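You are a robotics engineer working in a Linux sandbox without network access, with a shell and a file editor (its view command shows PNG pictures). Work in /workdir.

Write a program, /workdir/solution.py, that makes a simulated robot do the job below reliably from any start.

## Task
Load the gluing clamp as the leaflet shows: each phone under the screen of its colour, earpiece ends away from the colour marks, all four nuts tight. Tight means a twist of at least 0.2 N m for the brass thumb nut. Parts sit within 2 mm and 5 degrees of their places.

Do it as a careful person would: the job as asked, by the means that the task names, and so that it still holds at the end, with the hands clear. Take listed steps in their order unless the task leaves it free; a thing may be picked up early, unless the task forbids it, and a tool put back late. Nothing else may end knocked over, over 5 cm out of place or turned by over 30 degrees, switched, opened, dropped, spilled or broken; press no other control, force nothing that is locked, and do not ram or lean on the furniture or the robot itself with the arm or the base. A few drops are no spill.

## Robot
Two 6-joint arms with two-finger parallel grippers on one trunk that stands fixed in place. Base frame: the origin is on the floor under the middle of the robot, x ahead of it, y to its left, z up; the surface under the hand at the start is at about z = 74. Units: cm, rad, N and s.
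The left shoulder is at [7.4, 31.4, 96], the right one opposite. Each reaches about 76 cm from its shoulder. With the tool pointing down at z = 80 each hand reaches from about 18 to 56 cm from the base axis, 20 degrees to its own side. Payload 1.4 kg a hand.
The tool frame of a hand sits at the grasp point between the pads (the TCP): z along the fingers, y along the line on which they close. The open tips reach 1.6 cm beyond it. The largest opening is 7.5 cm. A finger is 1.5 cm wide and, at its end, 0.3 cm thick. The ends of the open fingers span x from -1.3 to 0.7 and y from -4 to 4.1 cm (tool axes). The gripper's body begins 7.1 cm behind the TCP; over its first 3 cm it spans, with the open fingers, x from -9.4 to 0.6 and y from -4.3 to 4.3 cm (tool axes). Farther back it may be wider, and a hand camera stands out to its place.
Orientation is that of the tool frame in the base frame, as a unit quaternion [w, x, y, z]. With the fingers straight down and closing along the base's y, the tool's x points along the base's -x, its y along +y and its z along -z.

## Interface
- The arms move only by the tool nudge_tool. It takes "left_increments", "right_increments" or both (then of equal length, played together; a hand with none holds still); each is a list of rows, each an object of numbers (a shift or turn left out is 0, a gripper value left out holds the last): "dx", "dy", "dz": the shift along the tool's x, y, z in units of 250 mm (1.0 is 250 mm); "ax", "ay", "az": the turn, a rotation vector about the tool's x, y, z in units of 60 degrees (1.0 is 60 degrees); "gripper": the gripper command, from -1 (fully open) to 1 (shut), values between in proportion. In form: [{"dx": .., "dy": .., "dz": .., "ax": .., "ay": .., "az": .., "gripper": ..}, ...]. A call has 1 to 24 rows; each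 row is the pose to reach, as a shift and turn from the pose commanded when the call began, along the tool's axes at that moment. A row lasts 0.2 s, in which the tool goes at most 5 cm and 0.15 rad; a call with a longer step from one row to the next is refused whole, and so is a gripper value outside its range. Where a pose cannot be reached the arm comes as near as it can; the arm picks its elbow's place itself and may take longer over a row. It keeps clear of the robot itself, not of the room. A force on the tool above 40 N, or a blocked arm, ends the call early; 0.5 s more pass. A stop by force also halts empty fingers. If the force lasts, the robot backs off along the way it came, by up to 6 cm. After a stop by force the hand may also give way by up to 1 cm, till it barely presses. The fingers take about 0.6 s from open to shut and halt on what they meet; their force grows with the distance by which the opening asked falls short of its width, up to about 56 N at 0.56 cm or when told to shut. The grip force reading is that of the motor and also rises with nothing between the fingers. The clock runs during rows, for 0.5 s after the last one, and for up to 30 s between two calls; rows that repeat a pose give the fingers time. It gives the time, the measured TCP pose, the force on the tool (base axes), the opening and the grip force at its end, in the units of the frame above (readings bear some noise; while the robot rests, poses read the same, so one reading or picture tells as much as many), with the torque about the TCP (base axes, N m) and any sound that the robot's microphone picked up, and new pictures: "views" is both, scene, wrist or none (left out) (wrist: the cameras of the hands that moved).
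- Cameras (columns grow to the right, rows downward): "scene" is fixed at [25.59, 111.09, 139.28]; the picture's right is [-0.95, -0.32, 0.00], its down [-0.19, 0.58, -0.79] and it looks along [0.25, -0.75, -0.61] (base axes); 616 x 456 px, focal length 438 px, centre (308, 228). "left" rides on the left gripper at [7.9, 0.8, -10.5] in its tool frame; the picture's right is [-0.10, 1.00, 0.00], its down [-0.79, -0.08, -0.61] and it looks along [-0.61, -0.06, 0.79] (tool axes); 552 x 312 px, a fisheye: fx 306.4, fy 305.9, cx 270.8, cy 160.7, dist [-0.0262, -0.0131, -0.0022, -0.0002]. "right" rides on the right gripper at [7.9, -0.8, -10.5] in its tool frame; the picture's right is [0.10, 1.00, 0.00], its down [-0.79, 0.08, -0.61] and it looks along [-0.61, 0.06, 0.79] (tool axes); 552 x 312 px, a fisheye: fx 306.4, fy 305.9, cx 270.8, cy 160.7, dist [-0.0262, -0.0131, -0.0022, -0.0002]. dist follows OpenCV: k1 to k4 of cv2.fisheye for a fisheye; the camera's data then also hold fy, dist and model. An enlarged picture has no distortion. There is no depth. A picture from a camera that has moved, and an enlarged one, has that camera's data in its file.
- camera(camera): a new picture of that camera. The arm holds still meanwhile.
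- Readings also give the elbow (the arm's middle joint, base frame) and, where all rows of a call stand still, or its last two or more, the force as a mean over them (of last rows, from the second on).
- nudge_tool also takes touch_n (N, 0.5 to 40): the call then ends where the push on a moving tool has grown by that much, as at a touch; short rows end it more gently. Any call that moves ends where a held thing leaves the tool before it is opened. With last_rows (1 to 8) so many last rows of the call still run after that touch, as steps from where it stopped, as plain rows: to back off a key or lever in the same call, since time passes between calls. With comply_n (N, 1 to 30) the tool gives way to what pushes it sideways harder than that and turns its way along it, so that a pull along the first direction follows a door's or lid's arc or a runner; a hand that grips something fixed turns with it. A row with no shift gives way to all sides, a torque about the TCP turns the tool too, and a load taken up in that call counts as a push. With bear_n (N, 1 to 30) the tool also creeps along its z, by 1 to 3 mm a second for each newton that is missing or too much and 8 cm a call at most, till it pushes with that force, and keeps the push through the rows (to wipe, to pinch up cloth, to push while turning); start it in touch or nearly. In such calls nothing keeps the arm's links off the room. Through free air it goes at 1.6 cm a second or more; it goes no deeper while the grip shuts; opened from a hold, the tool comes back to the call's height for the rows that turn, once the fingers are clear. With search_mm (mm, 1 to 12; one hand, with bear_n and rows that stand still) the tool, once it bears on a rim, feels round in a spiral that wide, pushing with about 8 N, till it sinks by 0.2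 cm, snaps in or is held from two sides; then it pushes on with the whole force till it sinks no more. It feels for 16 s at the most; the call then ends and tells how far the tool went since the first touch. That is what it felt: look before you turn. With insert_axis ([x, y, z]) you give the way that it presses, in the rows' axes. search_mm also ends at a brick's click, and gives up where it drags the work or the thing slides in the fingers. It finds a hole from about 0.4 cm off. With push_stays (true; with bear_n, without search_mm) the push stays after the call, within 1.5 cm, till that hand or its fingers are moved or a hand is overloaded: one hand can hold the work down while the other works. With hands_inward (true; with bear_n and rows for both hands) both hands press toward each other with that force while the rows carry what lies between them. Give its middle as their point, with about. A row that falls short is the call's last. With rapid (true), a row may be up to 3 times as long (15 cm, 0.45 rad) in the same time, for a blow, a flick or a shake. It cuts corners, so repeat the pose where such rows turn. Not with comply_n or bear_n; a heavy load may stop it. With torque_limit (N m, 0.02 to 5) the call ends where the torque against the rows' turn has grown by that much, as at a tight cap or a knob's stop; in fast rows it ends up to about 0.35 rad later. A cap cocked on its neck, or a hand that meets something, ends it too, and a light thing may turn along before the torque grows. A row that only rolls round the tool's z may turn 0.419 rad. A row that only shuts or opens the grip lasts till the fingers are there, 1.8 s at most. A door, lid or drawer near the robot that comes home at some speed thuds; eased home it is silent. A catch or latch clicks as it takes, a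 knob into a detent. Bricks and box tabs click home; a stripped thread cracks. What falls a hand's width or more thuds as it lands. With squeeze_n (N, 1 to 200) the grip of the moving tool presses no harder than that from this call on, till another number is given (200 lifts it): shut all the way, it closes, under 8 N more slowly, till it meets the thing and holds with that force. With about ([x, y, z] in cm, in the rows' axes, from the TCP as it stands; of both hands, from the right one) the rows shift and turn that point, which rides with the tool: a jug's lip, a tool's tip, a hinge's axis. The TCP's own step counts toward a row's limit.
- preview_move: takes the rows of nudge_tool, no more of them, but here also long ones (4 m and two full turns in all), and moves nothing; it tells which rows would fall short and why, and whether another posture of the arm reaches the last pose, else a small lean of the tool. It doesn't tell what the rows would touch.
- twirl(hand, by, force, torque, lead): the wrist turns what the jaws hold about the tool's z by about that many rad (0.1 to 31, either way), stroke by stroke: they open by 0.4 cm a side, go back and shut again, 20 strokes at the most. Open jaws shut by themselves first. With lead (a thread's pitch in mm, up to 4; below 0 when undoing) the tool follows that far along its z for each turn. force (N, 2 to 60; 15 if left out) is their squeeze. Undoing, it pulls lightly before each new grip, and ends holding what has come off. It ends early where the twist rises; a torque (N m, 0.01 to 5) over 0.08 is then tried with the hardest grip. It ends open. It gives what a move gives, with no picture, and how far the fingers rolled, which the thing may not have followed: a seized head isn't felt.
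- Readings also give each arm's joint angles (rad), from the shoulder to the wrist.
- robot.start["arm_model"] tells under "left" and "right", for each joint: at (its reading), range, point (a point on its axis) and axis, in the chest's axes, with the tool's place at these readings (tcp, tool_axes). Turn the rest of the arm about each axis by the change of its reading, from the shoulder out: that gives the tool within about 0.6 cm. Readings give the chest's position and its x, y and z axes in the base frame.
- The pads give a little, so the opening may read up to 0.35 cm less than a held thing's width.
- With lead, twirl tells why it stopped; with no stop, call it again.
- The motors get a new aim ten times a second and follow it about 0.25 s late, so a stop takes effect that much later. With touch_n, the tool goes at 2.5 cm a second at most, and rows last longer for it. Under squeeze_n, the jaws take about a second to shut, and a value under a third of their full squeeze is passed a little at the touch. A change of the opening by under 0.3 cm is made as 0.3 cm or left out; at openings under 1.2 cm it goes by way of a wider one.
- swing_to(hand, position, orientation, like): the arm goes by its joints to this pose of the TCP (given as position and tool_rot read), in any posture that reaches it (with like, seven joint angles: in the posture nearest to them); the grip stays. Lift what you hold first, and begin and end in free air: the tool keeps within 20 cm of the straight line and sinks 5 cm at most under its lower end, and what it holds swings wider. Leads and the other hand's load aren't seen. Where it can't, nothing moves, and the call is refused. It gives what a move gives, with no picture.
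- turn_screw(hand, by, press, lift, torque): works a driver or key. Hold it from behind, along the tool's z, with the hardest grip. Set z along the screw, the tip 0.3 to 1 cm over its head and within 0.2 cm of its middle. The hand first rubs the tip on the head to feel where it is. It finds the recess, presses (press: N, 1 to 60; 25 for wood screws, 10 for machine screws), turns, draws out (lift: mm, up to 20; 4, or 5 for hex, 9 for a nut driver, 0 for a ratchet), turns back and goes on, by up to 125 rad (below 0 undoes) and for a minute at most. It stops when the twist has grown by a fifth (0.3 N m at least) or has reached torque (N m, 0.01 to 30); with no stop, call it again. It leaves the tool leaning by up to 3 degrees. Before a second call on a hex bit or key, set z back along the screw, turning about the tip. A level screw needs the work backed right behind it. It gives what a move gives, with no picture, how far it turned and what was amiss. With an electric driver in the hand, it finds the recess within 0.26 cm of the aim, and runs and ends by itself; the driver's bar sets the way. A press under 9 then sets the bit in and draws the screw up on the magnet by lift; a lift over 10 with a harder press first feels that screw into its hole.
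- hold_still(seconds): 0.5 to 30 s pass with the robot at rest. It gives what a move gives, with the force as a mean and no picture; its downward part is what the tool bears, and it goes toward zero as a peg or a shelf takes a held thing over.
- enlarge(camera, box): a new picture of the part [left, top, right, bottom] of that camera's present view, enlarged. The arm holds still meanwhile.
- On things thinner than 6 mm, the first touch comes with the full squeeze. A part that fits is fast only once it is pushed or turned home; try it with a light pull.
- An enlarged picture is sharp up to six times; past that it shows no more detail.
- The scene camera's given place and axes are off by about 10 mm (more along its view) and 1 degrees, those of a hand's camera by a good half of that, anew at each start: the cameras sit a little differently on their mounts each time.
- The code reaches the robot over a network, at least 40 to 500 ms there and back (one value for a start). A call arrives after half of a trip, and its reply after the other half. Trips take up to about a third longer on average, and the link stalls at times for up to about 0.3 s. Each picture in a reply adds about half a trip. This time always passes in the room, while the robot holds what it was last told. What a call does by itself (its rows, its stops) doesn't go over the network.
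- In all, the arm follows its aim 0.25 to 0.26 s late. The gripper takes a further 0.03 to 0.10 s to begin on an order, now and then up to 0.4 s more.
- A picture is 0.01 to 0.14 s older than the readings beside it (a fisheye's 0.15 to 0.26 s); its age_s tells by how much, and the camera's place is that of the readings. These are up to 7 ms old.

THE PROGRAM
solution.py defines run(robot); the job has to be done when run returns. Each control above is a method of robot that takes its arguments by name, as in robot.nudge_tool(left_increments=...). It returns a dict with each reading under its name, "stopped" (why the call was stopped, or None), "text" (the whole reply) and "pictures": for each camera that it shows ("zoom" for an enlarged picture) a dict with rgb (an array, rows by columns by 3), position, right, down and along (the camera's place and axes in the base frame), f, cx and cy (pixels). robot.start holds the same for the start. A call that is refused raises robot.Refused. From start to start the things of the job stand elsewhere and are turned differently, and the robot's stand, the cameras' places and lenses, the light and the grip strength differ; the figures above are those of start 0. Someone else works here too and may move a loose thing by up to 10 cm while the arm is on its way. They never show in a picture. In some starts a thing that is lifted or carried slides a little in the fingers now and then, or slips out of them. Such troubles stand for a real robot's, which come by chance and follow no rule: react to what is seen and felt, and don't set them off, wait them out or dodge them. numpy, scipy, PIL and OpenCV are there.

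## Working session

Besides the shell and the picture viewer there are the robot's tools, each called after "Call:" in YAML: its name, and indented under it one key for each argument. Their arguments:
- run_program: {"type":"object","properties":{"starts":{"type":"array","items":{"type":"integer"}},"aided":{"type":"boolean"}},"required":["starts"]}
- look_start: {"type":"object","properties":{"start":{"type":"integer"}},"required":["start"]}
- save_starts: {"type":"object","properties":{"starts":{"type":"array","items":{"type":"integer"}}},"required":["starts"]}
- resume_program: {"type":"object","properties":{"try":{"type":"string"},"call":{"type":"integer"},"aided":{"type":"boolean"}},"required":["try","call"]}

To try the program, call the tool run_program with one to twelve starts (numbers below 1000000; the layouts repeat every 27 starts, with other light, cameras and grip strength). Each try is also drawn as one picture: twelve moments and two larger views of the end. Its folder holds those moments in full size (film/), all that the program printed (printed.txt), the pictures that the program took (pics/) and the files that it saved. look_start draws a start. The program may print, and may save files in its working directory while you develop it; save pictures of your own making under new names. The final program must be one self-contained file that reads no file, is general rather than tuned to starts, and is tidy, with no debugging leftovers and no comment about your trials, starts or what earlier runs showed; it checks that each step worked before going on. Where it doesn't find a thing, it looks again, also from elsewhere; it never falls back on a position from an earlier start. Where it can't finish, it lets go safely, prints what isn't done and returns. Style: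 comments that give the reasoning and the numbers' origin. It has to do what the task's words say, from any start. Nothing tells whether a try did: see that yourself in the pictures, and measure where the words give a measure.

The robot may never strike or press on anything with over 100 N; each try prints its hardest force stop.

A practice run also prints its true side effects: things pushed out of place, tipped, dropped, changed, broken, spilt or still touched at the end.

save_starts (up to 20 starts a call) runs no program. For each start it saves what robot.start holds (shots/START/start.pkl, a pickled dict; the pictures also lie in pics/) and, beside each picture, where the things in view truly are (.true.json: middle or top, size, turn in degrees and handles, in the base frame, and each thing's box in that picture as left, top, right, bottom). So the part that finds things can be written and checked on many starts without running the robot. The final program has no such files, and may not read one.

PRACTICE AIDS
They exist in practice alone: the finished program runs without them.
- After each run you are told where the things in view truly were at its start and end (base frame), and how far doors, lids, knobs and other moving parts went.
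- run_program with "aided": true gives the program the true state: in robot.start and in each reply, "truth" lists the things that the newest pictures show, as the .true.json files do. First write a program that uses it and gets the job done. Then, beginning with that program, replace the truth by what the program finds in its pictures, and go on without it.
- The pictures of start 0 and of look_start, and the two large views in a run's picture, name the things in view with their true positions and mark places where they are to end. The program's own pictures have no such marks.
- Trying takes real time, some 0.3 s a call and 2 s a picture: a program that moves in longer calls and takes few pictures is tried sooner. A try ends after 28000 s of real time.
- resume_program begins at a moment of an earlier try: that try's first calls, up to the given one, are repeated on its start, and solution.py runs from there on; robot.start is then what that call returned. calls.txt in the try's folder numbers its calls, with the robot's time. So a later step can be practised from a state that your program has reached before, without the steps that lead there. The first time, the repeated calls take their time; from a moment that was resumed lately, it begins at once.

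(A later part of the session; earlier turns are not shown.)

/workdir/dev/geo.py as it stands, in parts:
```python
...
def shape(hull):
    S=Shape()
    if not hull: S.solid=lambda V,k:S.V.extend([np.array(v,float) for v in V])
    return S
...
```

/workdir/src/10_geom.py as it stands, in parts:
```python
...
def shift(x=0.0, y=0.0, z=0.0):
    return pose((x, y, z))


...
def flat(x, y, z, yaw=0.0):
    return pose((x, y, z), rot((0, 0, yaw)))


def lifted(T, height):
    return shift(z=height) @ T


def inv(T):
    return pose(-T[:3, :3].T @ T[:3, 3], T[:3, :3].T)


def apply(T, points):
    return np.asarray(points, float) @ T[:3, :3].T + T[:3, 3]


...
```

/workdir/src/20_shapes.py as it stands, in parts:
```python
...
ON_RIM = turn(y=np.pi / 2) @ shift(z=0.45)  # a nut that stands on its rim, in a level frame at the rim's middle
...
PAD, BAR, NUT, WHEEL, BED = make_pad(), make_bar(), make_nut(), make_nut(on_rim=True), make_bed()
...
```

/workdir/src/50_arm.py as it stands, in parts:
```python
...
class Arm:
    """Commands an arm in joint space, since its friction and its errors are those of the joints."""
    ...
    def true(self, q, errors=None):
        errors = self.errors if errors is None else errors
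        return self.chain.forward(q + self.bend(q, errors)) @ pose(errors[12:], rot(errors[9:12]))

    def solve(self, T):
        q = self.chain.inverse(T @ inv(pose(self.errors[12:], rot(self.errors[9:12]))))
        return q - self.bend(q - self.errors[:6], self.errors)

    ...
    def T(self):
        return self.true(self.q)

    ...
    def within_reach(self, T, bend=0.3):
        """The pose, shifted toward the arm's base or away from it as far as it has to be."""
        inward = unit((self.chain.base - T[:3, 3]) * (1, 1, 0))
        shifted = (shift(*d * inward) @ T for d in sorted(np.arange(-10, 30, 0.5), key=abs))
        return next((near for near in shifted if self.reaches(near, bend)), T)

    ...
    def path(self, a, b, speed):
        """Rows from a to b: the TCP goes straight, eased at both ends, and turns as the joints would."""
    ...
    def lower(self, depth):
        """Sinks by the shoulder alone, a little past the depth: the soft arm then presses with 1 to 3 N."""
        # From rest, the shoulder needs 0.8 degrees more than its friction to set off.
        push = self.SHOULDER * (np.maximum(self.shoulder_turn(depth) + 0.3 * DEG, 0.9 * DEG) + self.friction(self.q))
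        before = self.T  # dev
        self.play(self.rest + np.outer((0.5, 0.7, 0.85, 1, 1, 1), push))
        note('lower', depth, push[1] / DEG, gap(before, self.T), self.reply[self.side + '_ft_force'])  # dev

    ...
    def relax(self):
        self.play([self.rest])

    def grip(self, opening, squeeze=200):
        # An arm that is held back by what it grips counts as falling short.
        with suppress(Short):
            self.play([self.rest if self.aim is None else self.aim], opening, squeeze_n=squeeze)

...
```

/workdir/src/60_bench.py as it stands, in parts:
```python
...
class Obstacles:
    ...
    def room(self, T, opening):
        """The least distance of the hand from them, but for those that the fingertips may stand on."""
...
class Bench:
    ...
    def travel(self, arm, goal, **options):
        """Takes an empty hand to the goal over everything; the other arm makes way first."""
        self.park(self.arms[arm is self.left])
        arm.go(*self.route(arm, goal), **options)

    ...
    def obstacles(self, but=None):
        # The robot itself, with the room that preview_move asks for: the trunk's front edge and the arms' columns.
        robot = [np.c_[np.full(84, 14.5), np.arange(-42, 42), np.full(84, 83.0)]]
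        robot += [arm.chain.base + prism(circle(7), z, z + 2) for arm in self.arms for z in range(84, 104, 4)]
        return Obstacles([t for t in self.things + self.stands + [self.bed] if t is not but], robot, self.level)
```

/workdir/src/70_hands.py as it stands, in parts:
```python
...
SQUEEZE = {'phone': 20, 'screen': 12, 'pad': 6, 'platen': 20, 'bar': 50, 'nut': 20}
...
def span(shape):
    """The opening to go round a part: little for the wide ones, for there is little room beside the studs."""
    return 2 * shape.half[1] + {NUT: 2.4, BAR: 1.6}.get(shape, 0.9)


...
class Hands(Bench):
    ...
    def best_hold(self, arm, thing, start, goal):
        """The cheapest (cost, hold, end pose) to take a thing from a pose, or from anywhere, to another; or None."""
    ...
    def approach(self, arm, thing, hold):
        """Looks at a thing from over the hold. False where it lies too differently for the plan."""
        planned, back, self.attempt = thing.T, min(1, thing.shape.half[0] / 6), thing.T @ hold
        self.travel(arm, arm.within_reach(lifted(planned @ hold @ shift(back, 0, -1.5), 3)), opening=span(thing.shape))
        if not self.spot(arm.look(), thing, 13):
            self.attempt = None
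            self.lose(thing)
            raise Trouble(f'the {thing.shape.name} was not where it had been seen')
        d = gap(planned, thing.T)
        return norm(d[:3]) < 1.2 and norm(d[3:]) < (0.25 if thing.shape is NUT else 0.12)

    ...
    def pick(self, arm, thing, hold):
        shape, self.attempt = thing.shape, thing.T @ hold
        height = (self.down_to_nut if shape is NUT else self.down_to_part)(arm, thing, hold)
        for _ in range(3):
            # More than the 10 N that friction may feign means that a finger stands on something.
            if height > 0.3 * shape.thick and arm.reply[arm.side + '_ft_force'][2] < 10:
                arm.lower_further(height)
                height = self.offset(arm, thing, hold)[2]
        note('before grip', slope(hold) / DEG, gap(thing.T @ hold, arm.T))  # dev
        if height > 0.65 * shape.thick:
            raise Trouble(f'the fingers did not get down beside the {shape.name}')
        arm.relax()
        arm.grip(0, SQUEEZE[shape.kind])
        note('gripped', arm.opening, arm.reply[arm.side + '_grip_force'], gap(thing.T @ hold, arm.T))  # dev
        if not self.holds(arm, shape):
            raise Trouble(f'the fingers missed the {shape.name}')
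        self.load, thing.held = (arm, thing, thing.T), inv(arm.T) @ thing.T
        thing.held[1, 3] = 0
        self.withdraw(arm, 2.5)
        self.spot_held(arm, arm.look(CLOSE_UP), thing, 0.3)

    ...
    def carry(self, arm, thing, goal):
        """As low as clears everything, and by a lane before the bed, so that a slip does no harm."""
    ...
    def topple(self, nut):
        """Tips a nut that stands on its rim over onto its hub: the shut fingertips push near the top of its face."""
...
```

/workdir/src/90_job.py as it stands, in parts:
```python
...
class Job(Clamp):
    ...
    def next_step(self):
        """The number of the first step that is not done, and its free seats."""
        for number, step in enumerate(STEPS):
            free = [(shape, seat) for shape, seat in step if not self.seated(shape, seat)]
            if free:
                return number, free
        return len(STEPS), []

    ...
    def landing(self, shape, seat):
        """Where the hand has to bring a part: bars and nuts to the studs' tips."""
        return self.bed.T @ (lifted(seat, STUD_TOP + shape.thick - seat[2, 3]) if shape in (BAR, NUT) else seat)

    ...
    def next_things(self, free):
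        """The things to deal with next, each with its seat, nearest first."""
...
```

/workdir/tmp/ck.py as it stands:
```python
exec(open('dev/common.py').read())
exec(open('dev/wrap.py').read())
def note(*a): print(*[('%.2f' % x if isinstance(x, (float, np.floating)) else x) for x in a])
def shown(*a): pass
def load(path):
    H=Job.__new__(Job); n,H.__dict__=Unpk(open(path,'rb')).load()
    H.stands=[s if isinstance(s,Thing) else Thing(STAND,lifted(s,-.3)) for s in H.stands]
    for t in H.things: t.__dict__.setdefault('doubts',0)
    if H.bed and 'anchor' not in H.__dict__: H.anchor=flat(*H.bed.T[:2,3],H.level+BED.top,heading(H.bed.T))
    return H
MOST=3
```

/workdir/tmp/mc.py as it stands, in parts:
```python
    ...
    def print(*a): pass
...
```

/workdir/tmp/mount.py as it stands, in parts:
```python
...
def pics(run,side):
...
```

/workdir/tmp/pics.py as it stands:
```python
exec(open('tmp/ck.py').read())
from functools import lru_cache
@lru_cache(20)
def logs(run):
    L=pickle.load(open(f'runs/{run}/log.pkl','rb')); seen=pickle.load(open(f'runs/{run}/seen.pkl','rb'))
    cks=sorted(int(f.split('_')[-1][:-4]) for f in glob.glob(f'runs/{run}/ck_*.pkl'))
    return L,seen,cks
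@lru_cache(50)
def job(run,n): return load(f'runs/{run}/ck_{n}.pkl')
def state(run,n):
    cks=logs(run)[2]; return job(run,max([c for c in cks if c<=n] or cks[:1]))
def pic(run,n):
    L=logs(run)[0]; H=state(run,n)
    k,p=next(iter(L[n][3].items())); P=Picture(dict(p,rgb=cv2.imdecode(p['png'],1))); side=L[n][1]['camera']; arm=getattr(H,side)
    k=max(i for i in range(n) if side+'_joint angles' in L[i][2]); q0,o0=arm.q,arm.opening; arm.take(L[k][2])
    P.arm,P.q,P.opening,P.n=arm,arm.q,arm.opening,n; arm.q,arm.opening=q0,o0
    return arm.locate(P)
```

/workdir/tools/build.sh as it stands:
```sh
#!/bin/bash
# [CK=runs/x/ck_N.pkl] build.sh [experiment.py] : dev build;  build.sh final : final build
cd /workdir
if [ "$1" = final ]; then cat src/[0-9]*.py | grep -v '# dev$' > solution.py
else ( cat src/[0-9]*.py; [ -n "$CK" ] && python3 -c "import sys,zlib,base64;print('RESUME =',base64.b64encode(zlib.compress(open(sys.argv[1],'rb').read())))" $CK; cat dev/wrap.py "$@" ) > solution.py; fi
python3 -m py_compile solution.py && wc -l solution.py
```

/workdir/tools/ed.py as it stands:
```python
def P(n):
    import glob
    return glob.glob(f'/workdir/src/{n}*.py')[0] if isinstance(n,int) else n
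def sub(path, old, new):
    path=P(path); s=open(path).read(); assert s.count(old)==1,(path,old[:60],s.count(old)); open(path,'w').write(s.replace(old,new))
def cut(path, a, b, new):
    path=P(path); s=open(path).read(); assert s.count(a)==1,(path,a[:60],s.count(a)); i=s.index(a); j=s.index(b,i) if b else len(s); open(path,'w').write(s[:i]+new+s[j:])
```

```bash
cd /workdir; cat > tmp/t9.py <<'E'
import pickle,re,glob,numpy as np
np.set_printoptions(suppress=True,precision=2,linewidth=200)
R=[]
for d in sorted(glob.glob('runs/029_start*'))+sorted(glob.glob('runs/028_start*')):
    L=[x[:3] for x in pickle.load(open(d+'/log.pkl','rb'))]; last=None
    for l in open(d+'/notes.txt'):
        m=re.match(r'\[(\d+) \d+\] miss \[(.*?)\]',l)
        if m: last=int(m.group(1)),np.array(m.group(2).split(),float)
        m=re.match(r'\[(\d+) \d+\] CHECK (.*?) \[(.*?)\]',l)
        if m and last and int(m.group(1))-last[0]==3 and m.group(2) not in('bar','nut'):
            n=last[0]; k=max(i for i in range(n) if L[i][0]=='nudge_tool'); c=np.array(m.group(3).split(),float)
            p=[np.array(L[i][2]['left_position']) for i in (k,n+1,n+2)]
            R.append((L[k][2]['left_joint angles'][3],*(p[1]-p[0]),*(p[2]-p[1]),*(c-last[1])[:2],*c[:2],['phone','screen','pad','platen'].index(m.group(2).split()[-1])))
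R=np.array(R); print(len(R))
s=np.hypot(R[:,1],R[:,2]); print('xy shift',np.percentile(s,[50,75,90,95,99]))
print(R[(s>0.12)|(np.hypot(R[:,7],R[:,8])>0.13)])
E
timeout 500 python3 tmp/t9.py
```

```text
272
xy shift [0.05 0.07 0.09 0.1  0.16]
[[ 0.7   0.15 -0.05  0.37  0.31 -0.01  0.32 -0.04  0.    0.04 -0.03  0.  ]
 [ 0.87  0.26 -0.09  0.46  0.02 -0.05  0.    0.02  0.02  0.06 -0.01  0.  ]
 [ 1.22  0.05  0.01  0.09  0.    0.    0.01  0.03 -0.13  0.04 -0.13  2.  ]
 [ 0.92  0.09 -0.03  0.17  0.11 -0.08  0.14  0.22 -0.09  0.25 -0.11  2.  ]
 [ 0.92  0.07 -0.14  0.15  0.02  0.01  0.02  0.02  0.    0.07 -0.03  0.  ]
 [ 0.64  0.11 -0.06  0.12  0.01 -0.02  0.01  0.03  0.    0.07  0.02  0.  ]
 [ 1.    0.01 -0.01  0.14  0.02 -0.01  0.02  0.52  0.07  0.55  0.08  1.  ]
 [ 0.98  0.04 -0.01  0.06  0.02  0.02  0.01  0.12  0.09  0.1   0.02  1.  ]
 [ 0.84  0.01 -0.12  0.15  0.04  0.02  0.03 -0.01  0.01  0.05  0.02  1.  ]
 [ 0.87  0.09  0.08  0.12  0.2  -0.06  0.08 -0.02  0.01 -0.02  0.09  3.  ]
 [ 0.92  0.18  0.04  0.27  0.08 -0.05  0.04  0.18 -0.07  0.17 -0.08  3.  ]
 [ 0.94  0.03  0.01  0.11  0.01  0.01  0.02 -0.02 -0.32  0.03 -0.29  1.  ]]
```

```bash
cd /workdir; python3 - <<'E'
import sys; sys.path.insert(0,'tools')
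from ed import *
sub(70,"""        arm.relax()
        arm.grip(0, SQUEEZE[shape.kind])
""","""        low = arm.T
        arm.relax()
        # Near full stretch the elbow may slip by a degree as the push ends, and lift the tips over the part.
        if (arm.T - low)[2, 3] > 0.25:
            arm.lower((arm.T - low)[2, 3])
        arm.grip(0, SQUEEZE[shape.kind])
""")
sub(70,"""        self.travel(arm, arm.within_reach(lifted(planned @ hold @ shift(back, 0, -1.5), 3)), opening=span(thing.shape))
""","""        # Where there is room, the fingers open wider, so that they do not come down on the part's edge.
        wide = min(span(thing.shape) + 0.6, 7.5)
        opening = wide if self.obstacles(thing).room(self.attempt, wide) > 0.6 else span(thing.shape)
        self.travel(arm, arm.within_reach(lifted(planned @ hold @ shift(back, 0, -1.5), 3)), opening=opening)
""")
sub(70,'''    """The opening to go round a part: little for the wide ones, for there is little room beside the studs."""''',
'''    """The least opening to go round a part: there is little room for the wide ones beside the studs."""''')
E
cat > tmp/smoke.py <<'E'
exec(open('tmp/pics.py').read())
def play(self,aims,opening=None,**k):
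    aims=np.array(aims); self.aim=aims[-1]; self.q=self.aim-self.bias
    if opening is not None: self.opening=max(opening,getattr(self,'stop',0))
    self.trace=getattr(self,'trace',[])+[self.true(a)[:3,3] for a in aims]
def follow(self,rows,**k):
    play(self,[r+self.bias for r in rows],**k)
Arm.play,Arm.follow=play,follow
# carry a nut
run='029_start38'
for n in logs(run)[2]:
    H=load(f'runs/{run}/ck_{n}.pkl'); num,free=H.next_step()
    if num!=5: continue
    for t,seat in H.next_things(free)[:1]:
        w=H.best_hold(H.left,t,t.T,H.landing(NUT,seat))
        if not w: continue
        arm=H.left; arm.q=arm.solve(lifted(t.T@w[1],2.5)); arm.aim=arm.q; arm.opening=2.4; t.held=inv(w[1]); arm.trace=[]
        H.carry(arm,t,w[2]); tr=np.array(arm.trace); print(n,len(tr)); print(apply(inv(H.bed.T),tr)[::4].round(1).tolist())
H=state(run,776); nut=[t for t in H.things if t.shape is NUT and t.seat is None][0]
nut.T=flat(45,5,H.level+0.4+1.3,0.7)@ON_RIM
Arm.look=lambda s,b=None:None; H.spot=lambda *a:None; H.lose=lambda t:print('lose')
H.left.trace=[]; H.topple(nut); print(np.array(H.left.trace)[::3].round(1).tolist())
E
timeout 300 python3 tmp/smoke.py 2>&1 | cut -c1-420 | tail -50; awk 'length>120 && !/# dev/' src/*.py
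```

```text
carry at 78.76 84.49
go left [-0.26  0.92  0.98  0.96  1.58 -0.02] miss [0.00 0.00 0.00 0.00 0.00 0.00] [-0.00 -0.00  0.00]
677 37
[[-21.8, -1.1, 3.7], [-21.4, -0.4, 3.9], [-19.7, 2.5, 4.0], [-17.2, 6.7, 4.1], [-14.9, 10.7, 4.2], [-13.5, 13.1, 4.3], [-13.3, 13.3, 7.2], [-11.0, 13.3, 10.1], [0.8, 13.3, 10.4], [3.2, 13.3, 10.5]]
carry at 78.76 84.49
go left [-0.26  0.92  0.98  0.96  1.58 -0.02] miss [0.00 0.00 0.00 0.00 0.00 0.00] [-0.00 -0.00  0.00]
679 37
[[-21.9, -1.1, 3.6], [-21.5, -0.4, 3.9], [-19.8, 2.5, 3.9], [-17.3, 6.7, 4.1], [-15.0, 10.6, 4.2], [-13.5, 13.0, 4.2], [-13.4, 13.3, 7.1], [-11.1, 13.3, 10.0], [0.7, 13.3, 10.3], [3.1, 13.3, 10.4]]
carry at 78.46 84.44
go left [ 0.27  0.92  0.98  0.95  1.58 -0.02] miss [0.00 0.00 0.00 0.00 0.00 0.00] [-0.00  0.00  0.00]
708 35
[[-22.8, -6.7, 3.7], [-22.2, -7.1, 3.9], [-19.9, -8.6, 3.9], [-16.9, -10.7, 3.9], [-14.3, -12.5, 3.9], [-13.3, -13.2, 3.9], [-13.4, -13.1, 9.9], [-5.1, -13.1, 10.0], [3.2, -13.1, 10.1]]
carry at 78.46 84.19
go left [-0.30  0.95  0.97  1.23  1.58 -0.02] miss [0.00 0.00 0.00 0.00 0.00 0.00] [-0.00 -0.00  0.00]
736 23
[[-23.1, -5.8, 3.5], [-21.0, -1.9, 3.8], [-15.1, 9.4, 4.1], [-13.0, 13.3, 5.0], [-12.2, 13.2, 9.9], [-3.7, 13.3, 10.0]]
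carry at 78.44 84.77
go left [ 0.31  0.75  1.27  0.97  1.58 -0.02] miss [0.00 0.00 0.00 0.00 0.00 0.00] [-0.00  0.00 -0.00]
765 31
[[-24.4, 11.6, 3.6], [-23.6, 9.9, 3.8], [-20.6, 3.3, 3.8], [-16.7, -5.2, 3.7], [-13.7, -11.7, 3.7], [-13.0, -13.3, 4.6], [-12.1, -13.3, 10.0], [-3.7, -13.2, 10.0]]
go left [ 0.50  0.98  1.01  1.02  1.57 -0.07] miss [0.00 0.00 0.00 0.00 0.00 0.00] [-0.00  0.00 -0.00]
TOPPLE [45.34  5.29 75.62] [0.76 0.64 0.00] 0.14 0 0.14
go left [0.58 0.97 1.19 0.84 1.58 0.01] miss [0.00 0.00 0.00 0.00 0.00 0.00] [-0.00  0.00 -0.00]
toppled [-0.00  0.00 -0.00  0.00  0.00 -0.00]
go left [0.58 0.91 1.13 0.96 1.58 0.01] miss [0.00 0.00 0.00 0.00 0.00 0.00] [-0.00  0.00 -0.00]
lose
[[47.7, 42.3, 86.9], [47.8, 36.8, 86.8], [47.8, 26.7, 86.5], [47.8, 15.9, 86.2], [47.7, 8.6, 86.0], [47.7, 7.0, 85.1], [47.7, 7.0, 82.6], [47.8, 7.0, 81.6], [47.8, 7.0, 80.1], [47.8, 7.0, 78.5], [46.8, 6.1, 78.5], [45.1, 4.7, 78.5], [44.7, 4.3, 78.9], [44.6, 4.3, 82.2]]
```

```bash
cd /workdir; rm -rf src_bak_030; cp -r src src_bak_030; tools/build.sh; df -h /workdir | tail -1
```

```text
2453 solution.py
/dev/vda        252G   12G   70G  15% /
```

Call:
run_program:
  starts: [14,15,16,17,18,19,20,21,22,23,24,25]

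```text
start 14: the program ran to its end; ended at 1692 s after 936 calls; force stops 0; side effects: none; picture: runs/030_start14/film.png
truly, at the start (base frame, cm): gluing clamp bed middle [56.7, 15.0, 77.6], turned -90.0 degrees; open white phone middle [42.1, 45.0, 74.8], turned -90.0 degrees; white replacement screen middle [42.1, -6.0, 75.4], turned -90.0 degrees; orange foam pad middle [56.5, 57.9, 74.8], turned 16.0 degrees; black platen middle [58.3, -6.0, 74.8], turned -90.0 degrees; open gold phone middle [42.1, 36.0, 74.8], turned -90.0 degrees; gold replacement screen middle [42.1, -24.0, 75.4], turned -90.0 degrees; orange foam pad middle [61.8, 44.8, 74.8], turned -116.0 degrees; black platen middle [57.8, -17.8, 74.8], turned -156.0 degrees; open blue phone middle [45.0, 56.7, 74.8], turned -8.0 degrees; blue replacement screen middle [42.1, -15.0, 75.4], turned -90.0 degrees; orange foam pad middle [58.3, 36.0, 74.8], turned -90.0 degrees; black platen middle [56.8, -32.6, 74.7], turned -53.0 degrees; red clamp bar middle [44.5, 15.0, 74.9], turned -90.0 degrees; red clamp bar middle [39.9, 15.0, 74.9], turned -90.0 degrees; brass thumb nut middle [34.3, 28.2, 75.1], turned 1.0 degrees
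truly, at the end (base frame, cm): gluing clamp bed middle [56.7, 15.0, 77.6], turned -90.0 degrees; open white phone middle [56.7, 23.4, 76.2], turned -90.0 degrees; white replacement screen middle [56.7, 23.3, 76.6], turned -90.0 degrees; orange foam pad middle [56.8, 6.6, 77.1], turned 90.0 degrees; black platen middle [56.7, 23.4, 77.9], turned -90.0 degrees; open gold phone middle [56.7, 15.0, 76.2], turned -90.0 degrees; gold replacement screen middle [56.7, 15.0, 76.6], turned -90.0 degrees; orange foam pad middle [56.7, 15.0, 77.1], turned -90.0 degrees; black platen middle [56.7, 15.0, 77.9], turned 90.0 degrees; open blue phone middle [56.7, 6.6, 76.2], turned -90.0 degrees; blue replacement screen middle [56.8, 6.6, 76.6], turned -90.0 degrees; orange foam pad middle [56.7, 23.4, 77.1], turned -90.0 degrees; black platen middle [56.7, 6.6, 77.9], turned -90.0 degrees; red clamp bar middle [53.2, 15.0, 78.8], turned -90.0 degrees; red clamp bar middle [46.1, 19.9, 74.9], turned -92.0 degrees; brass thumb nut middle [34.3, 28.2, 75.1], turned 1.0 degrees
Trying again: the left arm does not reach [60.40 13.90 82.40]
Trying again: the bar was not where it had been seen
Trying again: the fingers did not get down beside the bar
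Trying again: the fingers did not get down beside the bar
Trying again: the fingers did not get down beside the bar
Trying again: the fingers did not get down beside the bar
Trying again: the fingers did not get down beside the bar
Trying again: the fingers did not get down beside the bar
Trying again: the fingers did not get down beside the bar
Trying again: the fingers did not get down beside the bar
Not done: the fingers did not get down beside the bar. Not in place: bar, nut, nut, nut, nut; the nuts are not all tight.

start 15: the program ran to its end; ended at 2793 s after 1613 calls; force stops 0; side effects: none; picture: runs/030_start15/film.png
truly, at the start (base frame, cm): gluing clamp bed middle [50.8, 10.2, 77.6], turned -90.0 degrees; open white phone middle [36.1, 40.2, 74.8], turned -90.0 degrees; white replacement screen middle [36.2, -10.8, 75.4], turned -90.0 degrees; orange foam pad middle [52.3, 49.2, 74.8], turned -90.0 degrees; black platen middle [50.1, -10.7, 74.8], turned 82.0 degrees; open gold phone middle [36.1, 31.2, 74.8], turned -90.0 degrees; gold replacement screen middle [36.3, -28.8, 75.4], turned -90.0 degrees; orange foam pad middle [52.3, 40.2, 74.8], turned -90.0 degrees; black platen middle [58.3, -23.4, 74.8], turned -112.0 degrees; open blue phone middle [37.2, 53.8, 74.8], turned 33.0 degrees; blue replacement screen middle [36.3, -19.8, 75.4], turned -90.0 degrees; orange foam pad middle [52.3, 31.2, 74.8], turned -90.0 degrees; black platen middle [53.6, -33.4, 74.8], turned -85.0 degrees; red clamp bar middle [38.6, 10.2, 74.9], turned -90.0 degrees; red clamp bar middle [34.0, 10.2, 74.9], turned -90.0 degrees; brass thumb nut middle [28.1, 22.7, 75.1], turned 112.0 degrees
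truly, at the end (base frame, cm): gluing clamp bed middle [50.7, 10.2, 77.6], turned -90.0 degrees; open white phone middle [50.7, 18.6, 76.2], turned -90.0 degrees; white replacement screen middle [50.6, 18.7, 76.6], turned -90.0 degrees; orange foam pad middle [50.8, 1.8, 77.1], turned -90.0 degrees; black platen middle [50.7, 18.6, 77.9], turned -90.0 degrees; open gold phone middle [50.7, 10.2, 76.2], turned -90.0 degrees; gold replacement screen middle [50.7, 10.1, 76.6], turned -90.0 degrees; black platen middle [50.7, 10.2, 77.9], turned 90.0 degrees; open blue phone middle [50.7, 1.8, 76.2], turned -90.0 degrees; blue replacement screen middle [50.7, 1.8, 76.6], turned -90.0 degrees; orange foam pad middle [50.6, 18.7, 77.1], turned -90.0 degrees; black platen middle [50.8, 1.8, 77.9], turned -90.0 degrees; red clamp bar middle [47.2, 10.2, 78.8], turned -90.0 degrees; red clamp bar middle [54.3, 10.3, 78.8], turned -90.0 degrees; brass thumb nut middle [54.3, -3.1, 80.0], turned 166.0 degrees; brass thumb nut middle [54.3, 23.5, 80.0], turned 14.0 degrees
Trying again: the pad does not lie between the fingers as planned
Trying again: the fingers did not get down beside the platen
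The clamp is loaded and all four nuts are tight.

start 16: the program ran to its end; ended at 2719 s after 1498 calls; force stops 0; side effects: none; picture: runs/030_start16/film.png
truly, at the start (base frame, cm): gluing clamp bed middle [46.3, 20.4, 77.6], turned -90.0 degrees; open white phone middle [31.8, 50.4, 74.8], turned -90.0 degrees; white replacement screen middle [31.6, -0.6, 75.4], turned -90.0 degrees; orange foam pad middle [51.3, 60.4, 74.8], turned -78.0 degrees; black platen middle [47.8, -0.6, 74.8], turned -90.0 degrees; open gold phone middle [29.2, 42.1, 74.8], turned -102.0 degrees; gold replacement screen middle [31.5, -18.6, 75.4], turned -90.0 degrees; orange foam pad middle [48.0, 50.4, 74.8], turned -90.0 degrees; black platen middle [51.9, -10.4, 74.8], turned -62.0 degrees; open blue phone middle [31.1, 64.0, 74.8], turned -13.0 degrees; blue replacement screen middle [31.6, -9.6, 75.4], turned -90.0 degrees; orange foam pad middle [47.9, 41.4, 74.8], turned -90.0 degrees; black platen middle [42.6, -26.2, 74.7], turned 58.0 degrees; red clamp bar middle [34.1, 20.4, 74.9], turned -90.0 degrees; red clamp bar middle [29.5, 20.4, 74.9], turned -90.0 degrees; brass thumb nut middle [22.1, 29.7, 75.0], turned -156.0 degrees
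truly, at the end (base frame, cm): gluing clamp bed middle [46.2, 20.3, 77.6], turned -90.0 degrees; open white phone middle [46.3, 28.8, 76.2], turned -90.0 degrees; white replacement screen middle [46.3, 28.7, 76.6], turned -90.0 degrees; orange foam pad middle [46.2, 12.0, 77.1], turned -90.0 degrees; black platen middle [46.3, 28.7, 77.9], turned -90.0 degrees; open gold phone middle [46.3, 20.4, 76.2], turned -90.0 degrees; gold replacement screen middle [46.3, 20.4, 76.6], turned -90.0 degrees; orange foam pad middle [46.3, 20.3, 77.1], turned -90.0 degrees; black platen middle [46.4, 20.2, 77.9], turned -90.0 degrees; open blue phone middle [46.2, 11.9, 76.2], turned -90.0 degrees; blue replacement screen middle [46.2, 11.9, 76.6], turned -90.0 degrees; orange foam pad middle [46.2, 28.7, 77.1], turned -90.0 degrees; black platen middle [46.2, 11.9, 77.9], turned 89.0 degrees; red clamp bar middle [42.6, 20.4, 78.8], turned -91.0 degrees; red clamp bar middle [49.9, 20.4, 78.8], turned -90.0 degrees; brass thumb nut middle [42.6, 7.1, 80.0], turned -66.0 degrees
Trying again: the nut does not lie between the fingers as planned
Trying again: the nut does not lie between the fingers as planned
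Trying again: the nut does not lie between the fingers as planned
Trying again: the nut does not lie between the fingers as planned
The clamp is loaded and all four nuts are tight.

start 17: the program ran to its end; ended at 2991 s after 1425 calls; force stops 0; side effects: none; picture: runs/030_start17/film.png
truly, at the start (base frame, cm): gluing clamp bed middle [51.7, 20.0, 77.6], turned -90.0 degrees; open white phone middle [35.7, 53.8, 74.8], turned 90.0 degrees; white replacement screen middle [37.1, -1.0, 75.4], turned -90.0 degrees; orange foam pad middle [51.2, 57.6, 74.8], turned 96.0 degrees; black platen middle [49.0, -1.2, 74.8], turned -70.0 degrees; open gold phone middle [34.9, 43.7, 74.8], turned -78.0 degrees; gold replacement screen middle [37.1, -19.0, 75.4], turned -90.0 degrees; orange foam pad middle [53.3, 50.0, 74.8], turned -90.0 degrees; black platen middle [53.3, -10.0, 74.8], turned -90.0 degrees; open blue phone middle [32.7, 63.3, 74.8], turned 110.0 degrees; blue replacement screen middle [37.1, -10.0, 75.4], turned -90.0 degrees; orange foam pad middle [53.3, 41.0, 74.8], turned -90.0 degrees; black platen middle [46.9, -27.6, 74.6], turned 95.0 degrees; red clamp bar middle [39.5, 20.0, 74.9], turned -90.0 degrees; red clamp bar middle [34.9, 20.0, 74.9], turned -90.0 degrees; brass thumb nut middle [29.3, 21.0, 75.1], turned 100.0 degrees
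truly, at the end (base frame, cm): gluing clamp bed middle [51.7, 20.0, 77.6], turned -90.0 degrees; open white phone middle [51.7, 28.4, 76.2], turned -90.0 degrees; white replacement screen middle [51.6, 28.4, 76.6], turned -90.0 degrees; orange foam pad middle [51.7, 11.6, 77.1], turned 90.0 degrees; black platen middle [51.6, 28.4, 77.9], turned -90.0 degrees; open gold phone middle [51.7, 20.0, 76.2], turned -90.0 degrees; gold replacement screen middle [51.7, 20.0, 76.6], turned -90.0 degrees; orange foam pad middle [51.6, 20.0, 77.1], turned -90.0 degrees; black platen middle [51.6, 20.0, 77.9], turned -90.0 degrees; open blue phone middle [51.7, 11.6, 76.2], turned -90.0 degrees; blue replacement screen middle [51.6, 11.6, 76.6], turned -90.0 degrees; orange foam pad middle [51.7, 28.4, 77.1], turned -90.0 degrees; black platen middle [51.7, 11.7, 77.9], turned 90.0 degrees; red clamp bar middle [48.1, 20.0, 78.8], turned -90.0 degrees; red clamp bar middle [55.3, 20.1, 78.8], turned -90.0 degrees; brass thumb nut middle [48.1, 33.3, 80.1], turned -180.0 degrees
The clamp is loaded and all four nuts are tight.

start 18: the program ran to its end; ended at 3479 s after 1873 calls; force stops 0; side effects: none; picture: runs/030_start18/film.png
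truly, at the start (base frame, cm): gluing clamp bed middle [56.7, 30.0, 77.6], turned -90.0 degrees; open white phone middle [42.1, 60.0, 74.8], turned -90.0 degrees; white replacement screen middle [42.1, 9.0, 75.4], turned -90.0 degrees; orange foam pad middle [57.2, 72.8, 74.8], turned -85.0 degrees; black platen middle [54.9, 8.6, 74.8], turned 98.0 degrees; open gold phone middle [36.3, 51.2, 74.8], turned 98.0 degrees; gold replacement screen middle [42.1, -9.0, 75.4], turned -90.0 degrees; orange foam pad middle [58.3, 60.0, 74.8], turned -90.0 degrees; black platen middle [58.3, 0.0, 74.8], turned -90.0 degrees; open blue phone middle [42.3, 74.8, 74.8], turned 37.0 degrees; blue replacement screen middle [42.1, 0.0, 75.4], turned -90.0 degrees; orange foam pad middle [58.3, 51.0, 74.8], turned -90.0 degrees; black platen middle [58.1, -13.7, 74.8], turned 16.0 degrees; red clamp bar middle [44.5, 30.0, 74.9], turned -90.0 degrees; red clamp bar middle [39.9, 30.0, 74.9], turned -90.0 degrees; brass thumb nut middle [33.4, 43.8, 75.1], turned 42.0 degrees
truly, at the end (base frame, cm): gluing clamp bed middle [56.6, 30.0, 77.6], turned -90.0 degrees; open white phone middle [56.7, 38.4, 76.2], turned -90.0 degrees; white replacement screen middle [56.7, 38.3, 76.6], turned -90.0 degrees; orange foam pad middle [56.6, 21.7, 77.1], turned -90.0 degrees; black platen middle [56.7, 38.3, 77.9], turned 90.0 degrees; open gold phone middle [56.7, 30.0, 76.2], turned -90.0 degrees; gold replacement screen middle [56.7, 30.0, 76.6], turned -90.0 degrees; orange foam pad middle [56.8, 30.0, 77.1], turned -90.0 degrees; black platen middle [56.7, 30.0, 77.9], turned -90.0 degrees; open blue phone middle [56.6, 21.6, 76.2], turned -90.0 degrees; blue replacement screen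 middle [56.6, 21.6, 76.6], turned -90.0 degrees; orange foam pad middle [56.7, 38.4, 77.1], turned -90.0 degrees; black platen middle [56.7, 21.6, 77.9], turned -90.0 degrees; red clamp bar middle [53.1, 30.0, 78.8], turned -90.0 degrees; red clamp bar middle [60.3, 29.9, 78.8], turned 90.0 degrees; brass thumb nut middle [60.2, 16.7, 80.0], turned -32.0 degrees
Trying again: the left arm does not reach [60.70 27.20 82.80]
The clamp is loaded and all four nuts are tight.

start 19: the program ran to its end; ended at 3318 s after 1782 calls; force stops 0; side effects: none; picture: runs/030_start19/film.png
truly, at the start (base frame, cm): gluing clamp bed middle [46.7, 10.0, 77.6], turned -90.0 degrees; open white phone middle [32.1, 40.0, 74.8], turned -90.0 degrees; white replacement screen middle [32.1, -11.0, 75.4], turned -90.0 degrees; orange foam pad middle [51.8, 54.4, 74.8], turned 177.0 degrees; black platen middle [48.3, -11.0, 74.8], turned -90.0 degrees; open gold phone middle [32.1, 31.0, 74.8], turned -90.0 degrees; gold replacement screen middle [32.1, -29.0, 75.4], turned -90.0 degrees; orange foam pad middle [48.3, 40.0, 74.8], turned -90.0 degrees; black platen middle [48.3, -20.0, 74.8], turned -90.0 degrees; open blue phone middle [40.2, 54.7, 74.8], turned -90.0 degrees; blue replacement screen middle [32.1, -20.0, 75.4], turned -90.0 degrees; orange foam pad middle [46.2, 32.7, 74.8], turned -93.0 degrees; black platen middle [50.6, -35.7, 74.8], turned 143.0 degrees; red clamp bar middle [34.5, 10.0, 74.9], turned -90.0 degrees; red clamp bar middle [29.9, 10.0, 74.9], turned -90.0 degrees; brass thumb nut middle [22.2, 28.9, 74.7], turned 109.0 degrees
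truly, at the end (base frame, cm): gluing clamp bed middle [46.7, 10.0, 77.6], turned -90.0 degrees; open white phone middle [46.7, 18.4, 76.2], turned -90.0 degrees; white replacement screen middle [46.6, 18.4, 76.6], turned -90.0 degrees; orange foam pad middle [46.8, 1.6, 77.1], turned 90.0 degrees; black platen middle [46.7, 18.4, 77.9], turned -90.0 degrees; open gold phone middle [46.6, 10.0, 76.2], turned -90.0 degrees; gold replacement screen middle [46.7, 10.0, 76.6], turned -90.0 degrees; black platen middle [46.7, 9.9, 77.9], turned -90.0 degrees; open blue phone middle [46.6, 1.6, 76.2], turned -90.0 degrees; blue replacement screen middle [46.7, 1.6, 76.6], turned -90.0 degrees; orange foam pad middle [46.7, 18.4, 77.1], turned -90.0 degrees; black platen middle [46.8, 1.6, 77.9], turned 90.0 degrees; red clamp bar middle [43.1, 10.0, 78.8], turned -90.0 degrees; red clamp bar middle [50.3, 10.1, 78.8], turned -90.0 degrees; brass thumb nut middle [50.3, 23.3, 80.0], turned -38.0 degrees; brass thumb nut middle [43.1, 23.3, 80.1], turned 24.0 degrees
Trying again: the fingers did not get down beside the gold phone
Trying again: the fingers did not get down beside the gold phone
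Trying again: the fingers did not get down beside the gold phone
Trying again: the fingers did not get down beside the gold phone
Trying again: the fingers did not get down beside the gold phone
Trying again: the fingers did not get down beside the gold phone
Trying again: the fingers did not get down beside the gold phone
The clamp is loaded and all four nuts are tight.

start 20: the program ran to its end; ended at 2526 s after 1340 calls; force stops 0; side effects: none; picture: runs/030_start20/film.png
truly, at the start (base frame, cm): gluing clamp bed middle [46.7, 25.0, 77.6], turned -90.0 degrees; open white phone middle [32.1, 55.0, 74.8], turned -90.0 degrees; white replacement screen middle [32.1, 4.0, 75.4], turned -90.0 degrees; orange foam pad middle [48.3, 64.0, 74.8], turned -90.0 degrees; black platen middle [48.3, 4.0, 74.8], turned -90.0 degrees; open gold phone middle [32.1, 46.0, 74.8], turned -90.0 degrees; gold replacement screen middle [32.1, -14.0, 75.4], turned -90.0 degrees; orange foam pad middle [54.0, 56.7, 74.8], turned 85.0 degrees; black platen middle [54.7, -6.7, 74.8], turned 0.0 degrees; open blue phone middle [26.6, 69.7, 74.8], turned -29.0 degrees; blue replacement screen middle [32.1, -5.0, 75.4], turned -90.0 degrees; orange foam pad middle [48.3, 46.0, 74.8], turned -90.0 degrees; black platen middle [44.2, -23.4, 74.6], turned -107.0 degrees; red clamp bar middle [34.5, 25.0, 74.9], turned -90.0 degrees; red clamp bar middle [29.9, 25.0, 74.9], turned -90.0 degrees; brass thumb nut middle [24.0, 34.8, 75.1], turned -33.0 degrees
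truly, at the end (base frame, cm): gluing clamp bed middle [46.7, 24.9, 77.6], turned -90.0 degrees; open white phone middle [46.6, 33.4, 76.2], turned -90.0 degrees; white replacement screen middle [46.6, 33.3, 76.6], turned -90.0 degrees; black platen middle [46.7, 33.3, 77.9], turned -90.0 degrees; open gold phone middle [46.7, 25.0, 76.2], turned -90.0 degrees; gold replacement screen middle [46.7, 25.0, 76.6], turned -90.0 degrees; orange foam pad middle [46.7, 16.5, 77.1], turned 90.0 degrees; black platen middle [46.7, 25.0, 77.9], turned -90.0 degrees; open blue phone middle [46.6, 16.5, 76.2], turned -90.0 degrees; blue replacement screen middle [46.7, 16.5, 76.6], turned -90.0 degrees; orange foam pad middle [46.6, 33.4, 77.1], turned -90.0 degrees; black platen middle [46.7, 16.5, 77.9], turned -90.0 degrees; red clamp bar middle [43.1, 24.9, 78.8], turned -90.0 degrees; red clamp bar middle [50.3, 24.9, 78.8], turned -90.0 degrees; brass thumb nut middle [50.3, 38.2, 80.1], turned 37.0 degrees; brass thumb nut middle [50.2, 11.6, 80.0], turned 38.0 degrees
Trying again: the left arm stopped: stopped in row 5 (left hand): the held thing left the tool; the commanded pose is now the measured one
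The clamp is loaded and all four nuts are tight.

start 21: the program ran to its end; ended at 3229 s after 1649 calls; force stops 0; side effects: none; picture: runs/030_start21/film.png
truly, at the start (base frame, cm): gluing clamp bed middle [51.7, 25.0, 77.6], turned -90.0 degrees; open white phone middle [37.1, 55.0, 74.8], turned -90.0 degrees; white replacement screen middle [37.1, 4.0, 75.4], turned -90.0 degrees; orange foam pad middle [53.8, 66.5, 74.8], turned -37.0 degrees; black platen middle [53.3, 4.0, 74.8], turned -90.0 degrees; open gold phone middle [37.1, 46.0, 74.8], turned -90.0 degrees; gold replacement screen middle [37.1, -14.0, 75.4], turned -90.0 degrees; orange foam pad middle [53.3, 55.0, 74.8], turned -90.0 degrees; black platen middle [53.3, -5.0, 74.8], turned -90.0 degrees; open blue phone middle [35.6, 67.4, 74.8], turned -155.0 degrees; blue replacement screen middle [37.1, -5.0, 75.4], turned -90.0 degrees; orange foam pad middle [53.3, 46.0, 74.8], turned -90.0 degrees; black platen middle [57.0, -22.0, 74.7], turned -118.0 degrees; red clamp bar middle [39.5, 25.0, 74.9], turned -90.0 degrees; red clamp bar middle [34.9, 25.0, 74.9], turned -90.0 degrees; brass thumb nut middle [29.6, 25.5, 75.1], turned -125.0 degrees
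truly, at the end (base frame, cm): gluing clamp bed middle [51.6, 25.0, 77.6], turned -90.0 degrees; open white phone middle [51.6, 33.4, 76.2], turned -90.0 degrees; white replacement screen middle [51.6, 33.4, 76.6], turned -90.0 degrees; orange foam pad middle [51.8, 16.6, 77.1], turned -90.0 degrees; black platen middle [51.6, 33.3, 77.9], turned -90.0 degrees; open gold phone middle [51.6, 25.0, 76.2], turned -90.0 degrees; gold replacement screen middle [51.7, 25.0, 76.6], turned -90.0 degrees; black platen middle [51.7, 25.0, 77.9], turned -90.0 degrees; open blue phone middle [51.7, 16.6, 76.2], turned -90.0 degrees; blue replacement screen middle [51.7, 16.5, 76.6], turned -90.0 degrees; orange foam pad middle [51.7, 33.4, 77.1], turned -90.0 degrees; black platen middle [51.7, 16.5, 77.9], turned -90.0 degrees; red clamp bar middle [48.1, 24.9, 78.8], turned -90.0 degrees; red clamp bar middle [55.3, 25.1, 78.8], turned 90.0 degrees; brass thumb nut middle [55.3, 38.3, 80.1], turned -49.0 degrees; brass thumb nut middle [48.0, 11.7, 80.0], turned -81.0 degrees
Trying again: the nut does not go onto its studs
Trying again: the nut does not lie between the fingers as planned
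The clamp is loaded and all four nuts are tight.

start 22: the program ran to its end; ended at 3076 s after 1654 calls; force stops 0; side effects: none; picture: runs/030_start22/film.png
truly, at the start (base frame, cm): gluing clamp bed middle [56.7, 20.0, 77.6], turned -90.0 degrees; open white phone middle [42.1, 50.0, 74.8], turned -90.0 degrees; white replacement screen middle [42.1, -1.0, 75.4], turned -90.0 degrees; orange foam pad middle [62.0, 63.4, 74.8], turned 90.0 degrees; black platen middle [58.3, -1.0, 74.8], turned -90.0 degrees; open gold phone middle [42.1, 41.0, 74.8], turned -90.0 degrees; gold replacement screen middle [42.1, -19.0, 75.4], turned -90.0 degrees; orange foam pad middle [58.3, 50.0, 74.8], turned -90.0 degrees; black platen middle [58.3, -10.0, 74.8], turned -90.0 degrees; open blue phone middle [40.1, 65.3, 74.8], turned 157.0 degrees; blue replacement screen middle [42.1, -10.0, 75.4], turned -90.0 degrees; orange foam pad middle [58.3, 41.0, 74.8], turned -90.0 degrees; black platen middle [55.1, -22.8, 74.8], turned 80.0 degrees; red clamp bar middle [44.5, 20.0, 74.9], turned -90.0 degrees; red clamp bar middle [39.9, 20.0, 74.9], turned -90.0 degrees; brass thumb nut middle [35.6, 33.4, 75.1], turned -67.0 degrees
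truly, at the end (base frame, cm): gluing clamp bed middle [52.0, 21.3, 77.6], turned -86.0 degrees; open white phone middle [51.3, 29.7, 76.2], turned -85.0 degrees; white replacement screen middle [51.4, 29.7, 76.6], turned -85.0 degrees; orange foam pad middle [52.6, 13.0, 77.1], turned 95.0 degrees; black platen middle [51.4, 29.6, 77.9], turned -85.0 degrees; open gold phone middle [52.0, 21.4, 76.2], turned -86.0 degrees; gold replacement screen middle [52.0, 21.4, 76.6], turned -86.0 degrees; orange foam pad middle [52.2, 21.3, 77.1], turned -86.0 degrees; black platen middle [52.0, 21.3, 77.9], turned -85.0 degrees; open blue phone middle [52.7, 13.0, 76.2], turned -86.0 degrees; blue replacement screen middle [52.7, 12.9, 76.6], turned -86.0 degrees; orange foam pad middle [51.5, 29.7, 77.1], turned -85.0 degrees; black platen middle [52.7, 13.0, 77.9], turned 95.0 degrees; red clamp bar middle [48.5, 21.1, 78.8], turned -86.0 degrees; red clamp bar middle [55.6, 21.7, 78.8], turned -86.0 degrees; brass thumb nut middle [56.6, 8.3, 80.0], turned 84.0 degrees
Trying again: the right arm stopped: stopped in row 8 (right hand): the held thing left the tool; the commanded pose is now the measured one
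The clamp is loaded and all four nuts are tight.

start 23: the program ran to its end; ended at 3585 s after 2102 calls; force stops 0; side effects: none; picture: runs/030_start23/film.png
truly, at the start (base frame, cm): gluing clamp bed middle [56.7, 10.0, 77.6], turned -90.0 degrees; open white phone middle [36.2, 48.3, 74.8], turned 15.0 degrees; white replacement screen middle [42.1, -11.0, 75.4], turned -90.0 degrees; orange foam pad middle [59.0, 52.9, 74.8], turned -107.0 degrees; black platen middle [58.3, -11.0, 74.8], turned -90.0 degrees; open gold phone middle [38.3, 34.9, 74.8], turned 76.0 degrees; gold replacement screen middle [42.1, -29.0, 75.4], turned -90.0 degrees; orange foam pad middle [58.3, 40.0, 74.8], turned -90.0 degrees; black platen middle [56.3, -23.4, 74.8], turned -27.0 degrees; open blue phone middle [47.0, 52.6, 74.8], turned 177.0 degrees; blue replacement screen middle [42.1, -20.0, 75.4], turned -90.0 degrees; orange foam pad middle [58.3, 31.0, 74.8], turned -90.0 degrees; black platen middle [58.7, -38.8, 74.6], turned 59.0 degrees; red clamp bar middle [44.5, 10.0, 74.9], turned -90.0 degrees; red clamp bar middle [39.9, 10.0, 74.9], turned -90.0 degrees; brass thumb nut middle [35.2, 20.5, 75.1], turned -90.0 degrees
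truly, at the end (base frame, cm): gluing clamp bed middle [53.4, 11.2, 77.6], turned -77.0 degrees; open white phone middle [51.5, 19.4, 76.2], turned -77.0 degrees; white replacement screen middle [51.5, 19.4, 76.6], turned -77.0 degrees; orange foam pad middle [55.0, 3.3, 77.1], turned -78.0 degrees; black platen middle [51.4, 19.3, 77.9], turned -77.0 degrees; open gold phone middle [53.4, 11.2, 76.2], turned -77.0 degrees; gold replacement screen middle [53.4, 11.2, 76.6], turned -77.0 degrees; orange foam pad middle [53.4, 11.2, 77.1], turned -77.0 degrees; black platen middle [53.3, 11.1, 77.9], turned -78.0 degrees; open blue phone middle [55.2, 3.0, 76.2], turned -77.0 degrees; blue replacement screen middle [55.2, 3.0, 76.6], turned -77.0 degrees; orange foam pad middle [51.4, 19.4, 77.1], turned -77.0 degrees; black platen middle [55.0, 3.3, 77.9], turned 106.0 degrees; red clamp bar middle [49.9, 10.5, 78.8], turned -77.0 degrees; red clamp bar middle [56.9, 12.1, 78.8], turned -77.0 degrees; brass thumb nut middle [52.8, -2.6, 80.0], turned -13.0 degrees
Trying again: the white phone was not where it had been seen
Trying again: the white phone was not where it had been seen
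Trying again: the fingers missed the white screen
Trying again: the right arm stopped: stopped in row 10 (right hand): the held thing left the tool; the commanded pose is now the measured one
Trying again: the fingers missed the gold screen
Trying again: the fingers missed the gold screen
Trying again: the fingers missed the gold screen
Trying again: the fingers miss a nut
The clamp is loaded and all four nuts are tight.

start 24: the program ran to its end; ended at 2843 s after 1430 calls; force stops 0; side effects: none; picture: runs/030_start24/film.png
truly, at the start (base frame, cm): gluing clamp bed middle [51.7, 15.0, 77.6], turned -90.0 degrees; open white phone middle [37.1, 45.0, 74.8], turned -90.0 degrees; white replacement screen middle [37.1, -6.0, 75.4], turned -90.0 degrees; orange foam pad middle [50.6, 60.9, 74.7], turned 173.0 degrees; black platen middle [53.3, -6.0, 74.8], turned -90.0 degrees; open gold phone middle [31.1, 36.8, 74.8], turned 96.0 degrees; gold replacement screen middle [37.1, -24.0, 75.4], turned -90.0 degrees; orange foam pad middle [53.4, 49.3, 74.8], turned 72.0 degrees; black platen middle [57.1, -14.9, 74.8], turned 91.0 degrees; open blue phone middle [35.9, 58.7, 74.8], turned 0.0 degrees; blue replacement screen middle [37.1, -15.0, 75.4], turned -90.0 degrees; orange foam pad middle [53.3, 36.0, 74.8], turned -90.0 degrees; black platen middle [51.6, -25.2, 74.8], turned 94.0 degrees; red clamp bar middle [39.5, 15.0, 74.9], turned -90.0 degrees; red clamp bar middle [34.9, 15.0, 74.9], turned -90.0 degrees; brass thumb nut middle [27.6, 46.5, 75.0], turned -74.0 degrees
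truly, at the end (base frame, cm): gluing clamp bed middle [51.6, 15.0, 77.6], turned -90.0 degrees; open white phone middle [51.6, 23.4, 76.2], turned -90.0 degrees; white replacement screen middle [51.6, 23.4, 76.6], turned -90.0 degrees; orange foam pad middle [51.7, 6.6, 77.1], turned 91.0 degrees; black platen middle [51.6, 23.3, 77.9], turned -90.0 degrees; open gold phone middle [51.7, 15.0, 76.2], turned -90.0 degrees; gold replacement screen middle [51.7, 15.0, 76.6], turned -90.0 degrees; orange foam pad middle [51.7, 15.0, 77.1], turned 90.0 degrees; black platen middle [51.7, 14.9, 77.9], turned 90.0 degrees; open blue phone middle [51.7, 6.6, 76.2], turned -90.0 degrees; blue replacement screen middle [51.7, 6.6, 76.6], turned -90.0 degrees; orange foam pad middle [51.7, 23.3, 77.1], turned -90.0 degrees; black platen middle [51.7, 6.5, 77.9], turned 90.0 degrees; red clamp bar middle [48.1, 15.0, 78.8], turned -90.0 degrees; red clamp bar middle [55.3, 15.0, 78.8], turned -90.0 degrees; brass thumb nut middle [48.0, 28.3, 80.1], turned -15.0 degrees
The clamp is loaded and all four nuts are tight.

start 25: the program ran to its end; ended at 3886 s after 2221 calls; force stops 0; side effects: none; picture: runs/030_start25/film.png
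truly, at the start (base frame, cm): gluing clamp bed middle [56.7, 10.0, 77.6], turned -90.0 degrees; open white phone middle [42.1, 40.0, 74.8], turned -90.0 degrees; white replacement screen middle [42.1, -11.0, 75.4], turned -90.0 degrees; orange foam pad middle [54.5, 54.2, 74.8], turned 0.0 degrees; black platen middle [58.3, -11.0, 74.8], turned -90.0 degrees; open gold phone middle [42.1, 31.0, 74.8], turned -90.0 degrees; gold replacement screen middle [42.1, -29.0, 75.4], turned -90.0 degrees; orange foam pad middle [58.3, 40.0, 74.8], turned -90.0 degrees; black platen middle [60.9, -22.4, 74.8], turned -91.0 degrees; open blue phone middle [44.2, 53.6, 74.8], turned -38.0 degrees; blue replacement screen middle [42.1, -20.0, 75.4], turned -90.0 degrees; orange foam pad middle [58.3, 31.0, 74.8], turned -90.0 degrees; black platen middle [52.3, -34.0, 74.8], turned 156.0 degrees; red clamp bar middle [44.5, 10.0, 74.9], turned -90.0 degrees; red clamp bar middle [39.9, 10.0, 74.9], turned -90.0 degrees; brass thumb nut middle [32.3, 40.7, 74.9], turned -102.0 degrees
truly, at the end (base frame, cm): gluing clamp bed middle [56.7, 10.0, 77.6], turned -90.0 degrees; open white phone middle [56.8, 18.4, 76.2], turned -90.0 degrees; white replacement screen middle [56.8, 18.4, 76.6], turned -90.0 degrees; orange foam pad middle [56.8, 1.8, 77.2], turned -89.0 degrees; black platen middle [56.7, 18.4, 77.9], turned -90.0 degrees; open gold phone middle [56.7, 9.9, 76.2], turned -90.0 degrees; gold replacement screen middle [56.7, 10.0, 76.6], turned -90.0 degrees; orange foam pad middle [56.7, 10.0, 77.1], turned -90.0 degrees; black platen middle [56.6, 10.0, 77.9], turned -91.0 degrees; open blue phone middle [56.7, 1.5, 76.2], turned -90.0 degrees; blue replacement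 screen middle [56.7, 1.3, 76.7], turned -88.0 degrees; orange foam pad middle [56.7, 18.4, 77.2], turned -90.0 degrees; black platen middle [56.7, 1.9, 78.0], turned 91.0 degrees; red clamp bar middle [53.2, 10.1, 78.9], turned -90.0 degrees; red clamp bar middle [60.3, 10.0, 78.9], turned -90.0 degrees; brass thumb nut middle [53.2, 23.3, 80.1], turned -161.0 degrees
Trying again: the fingers missed the pad
Trying again: the nut was not where it had been seen
Trying again: the bed is not made out
Trying again: the bed is not made out
Trying again: the nut is not made out in the fingers
The clamp is loaded and all four nuts are tight.
```

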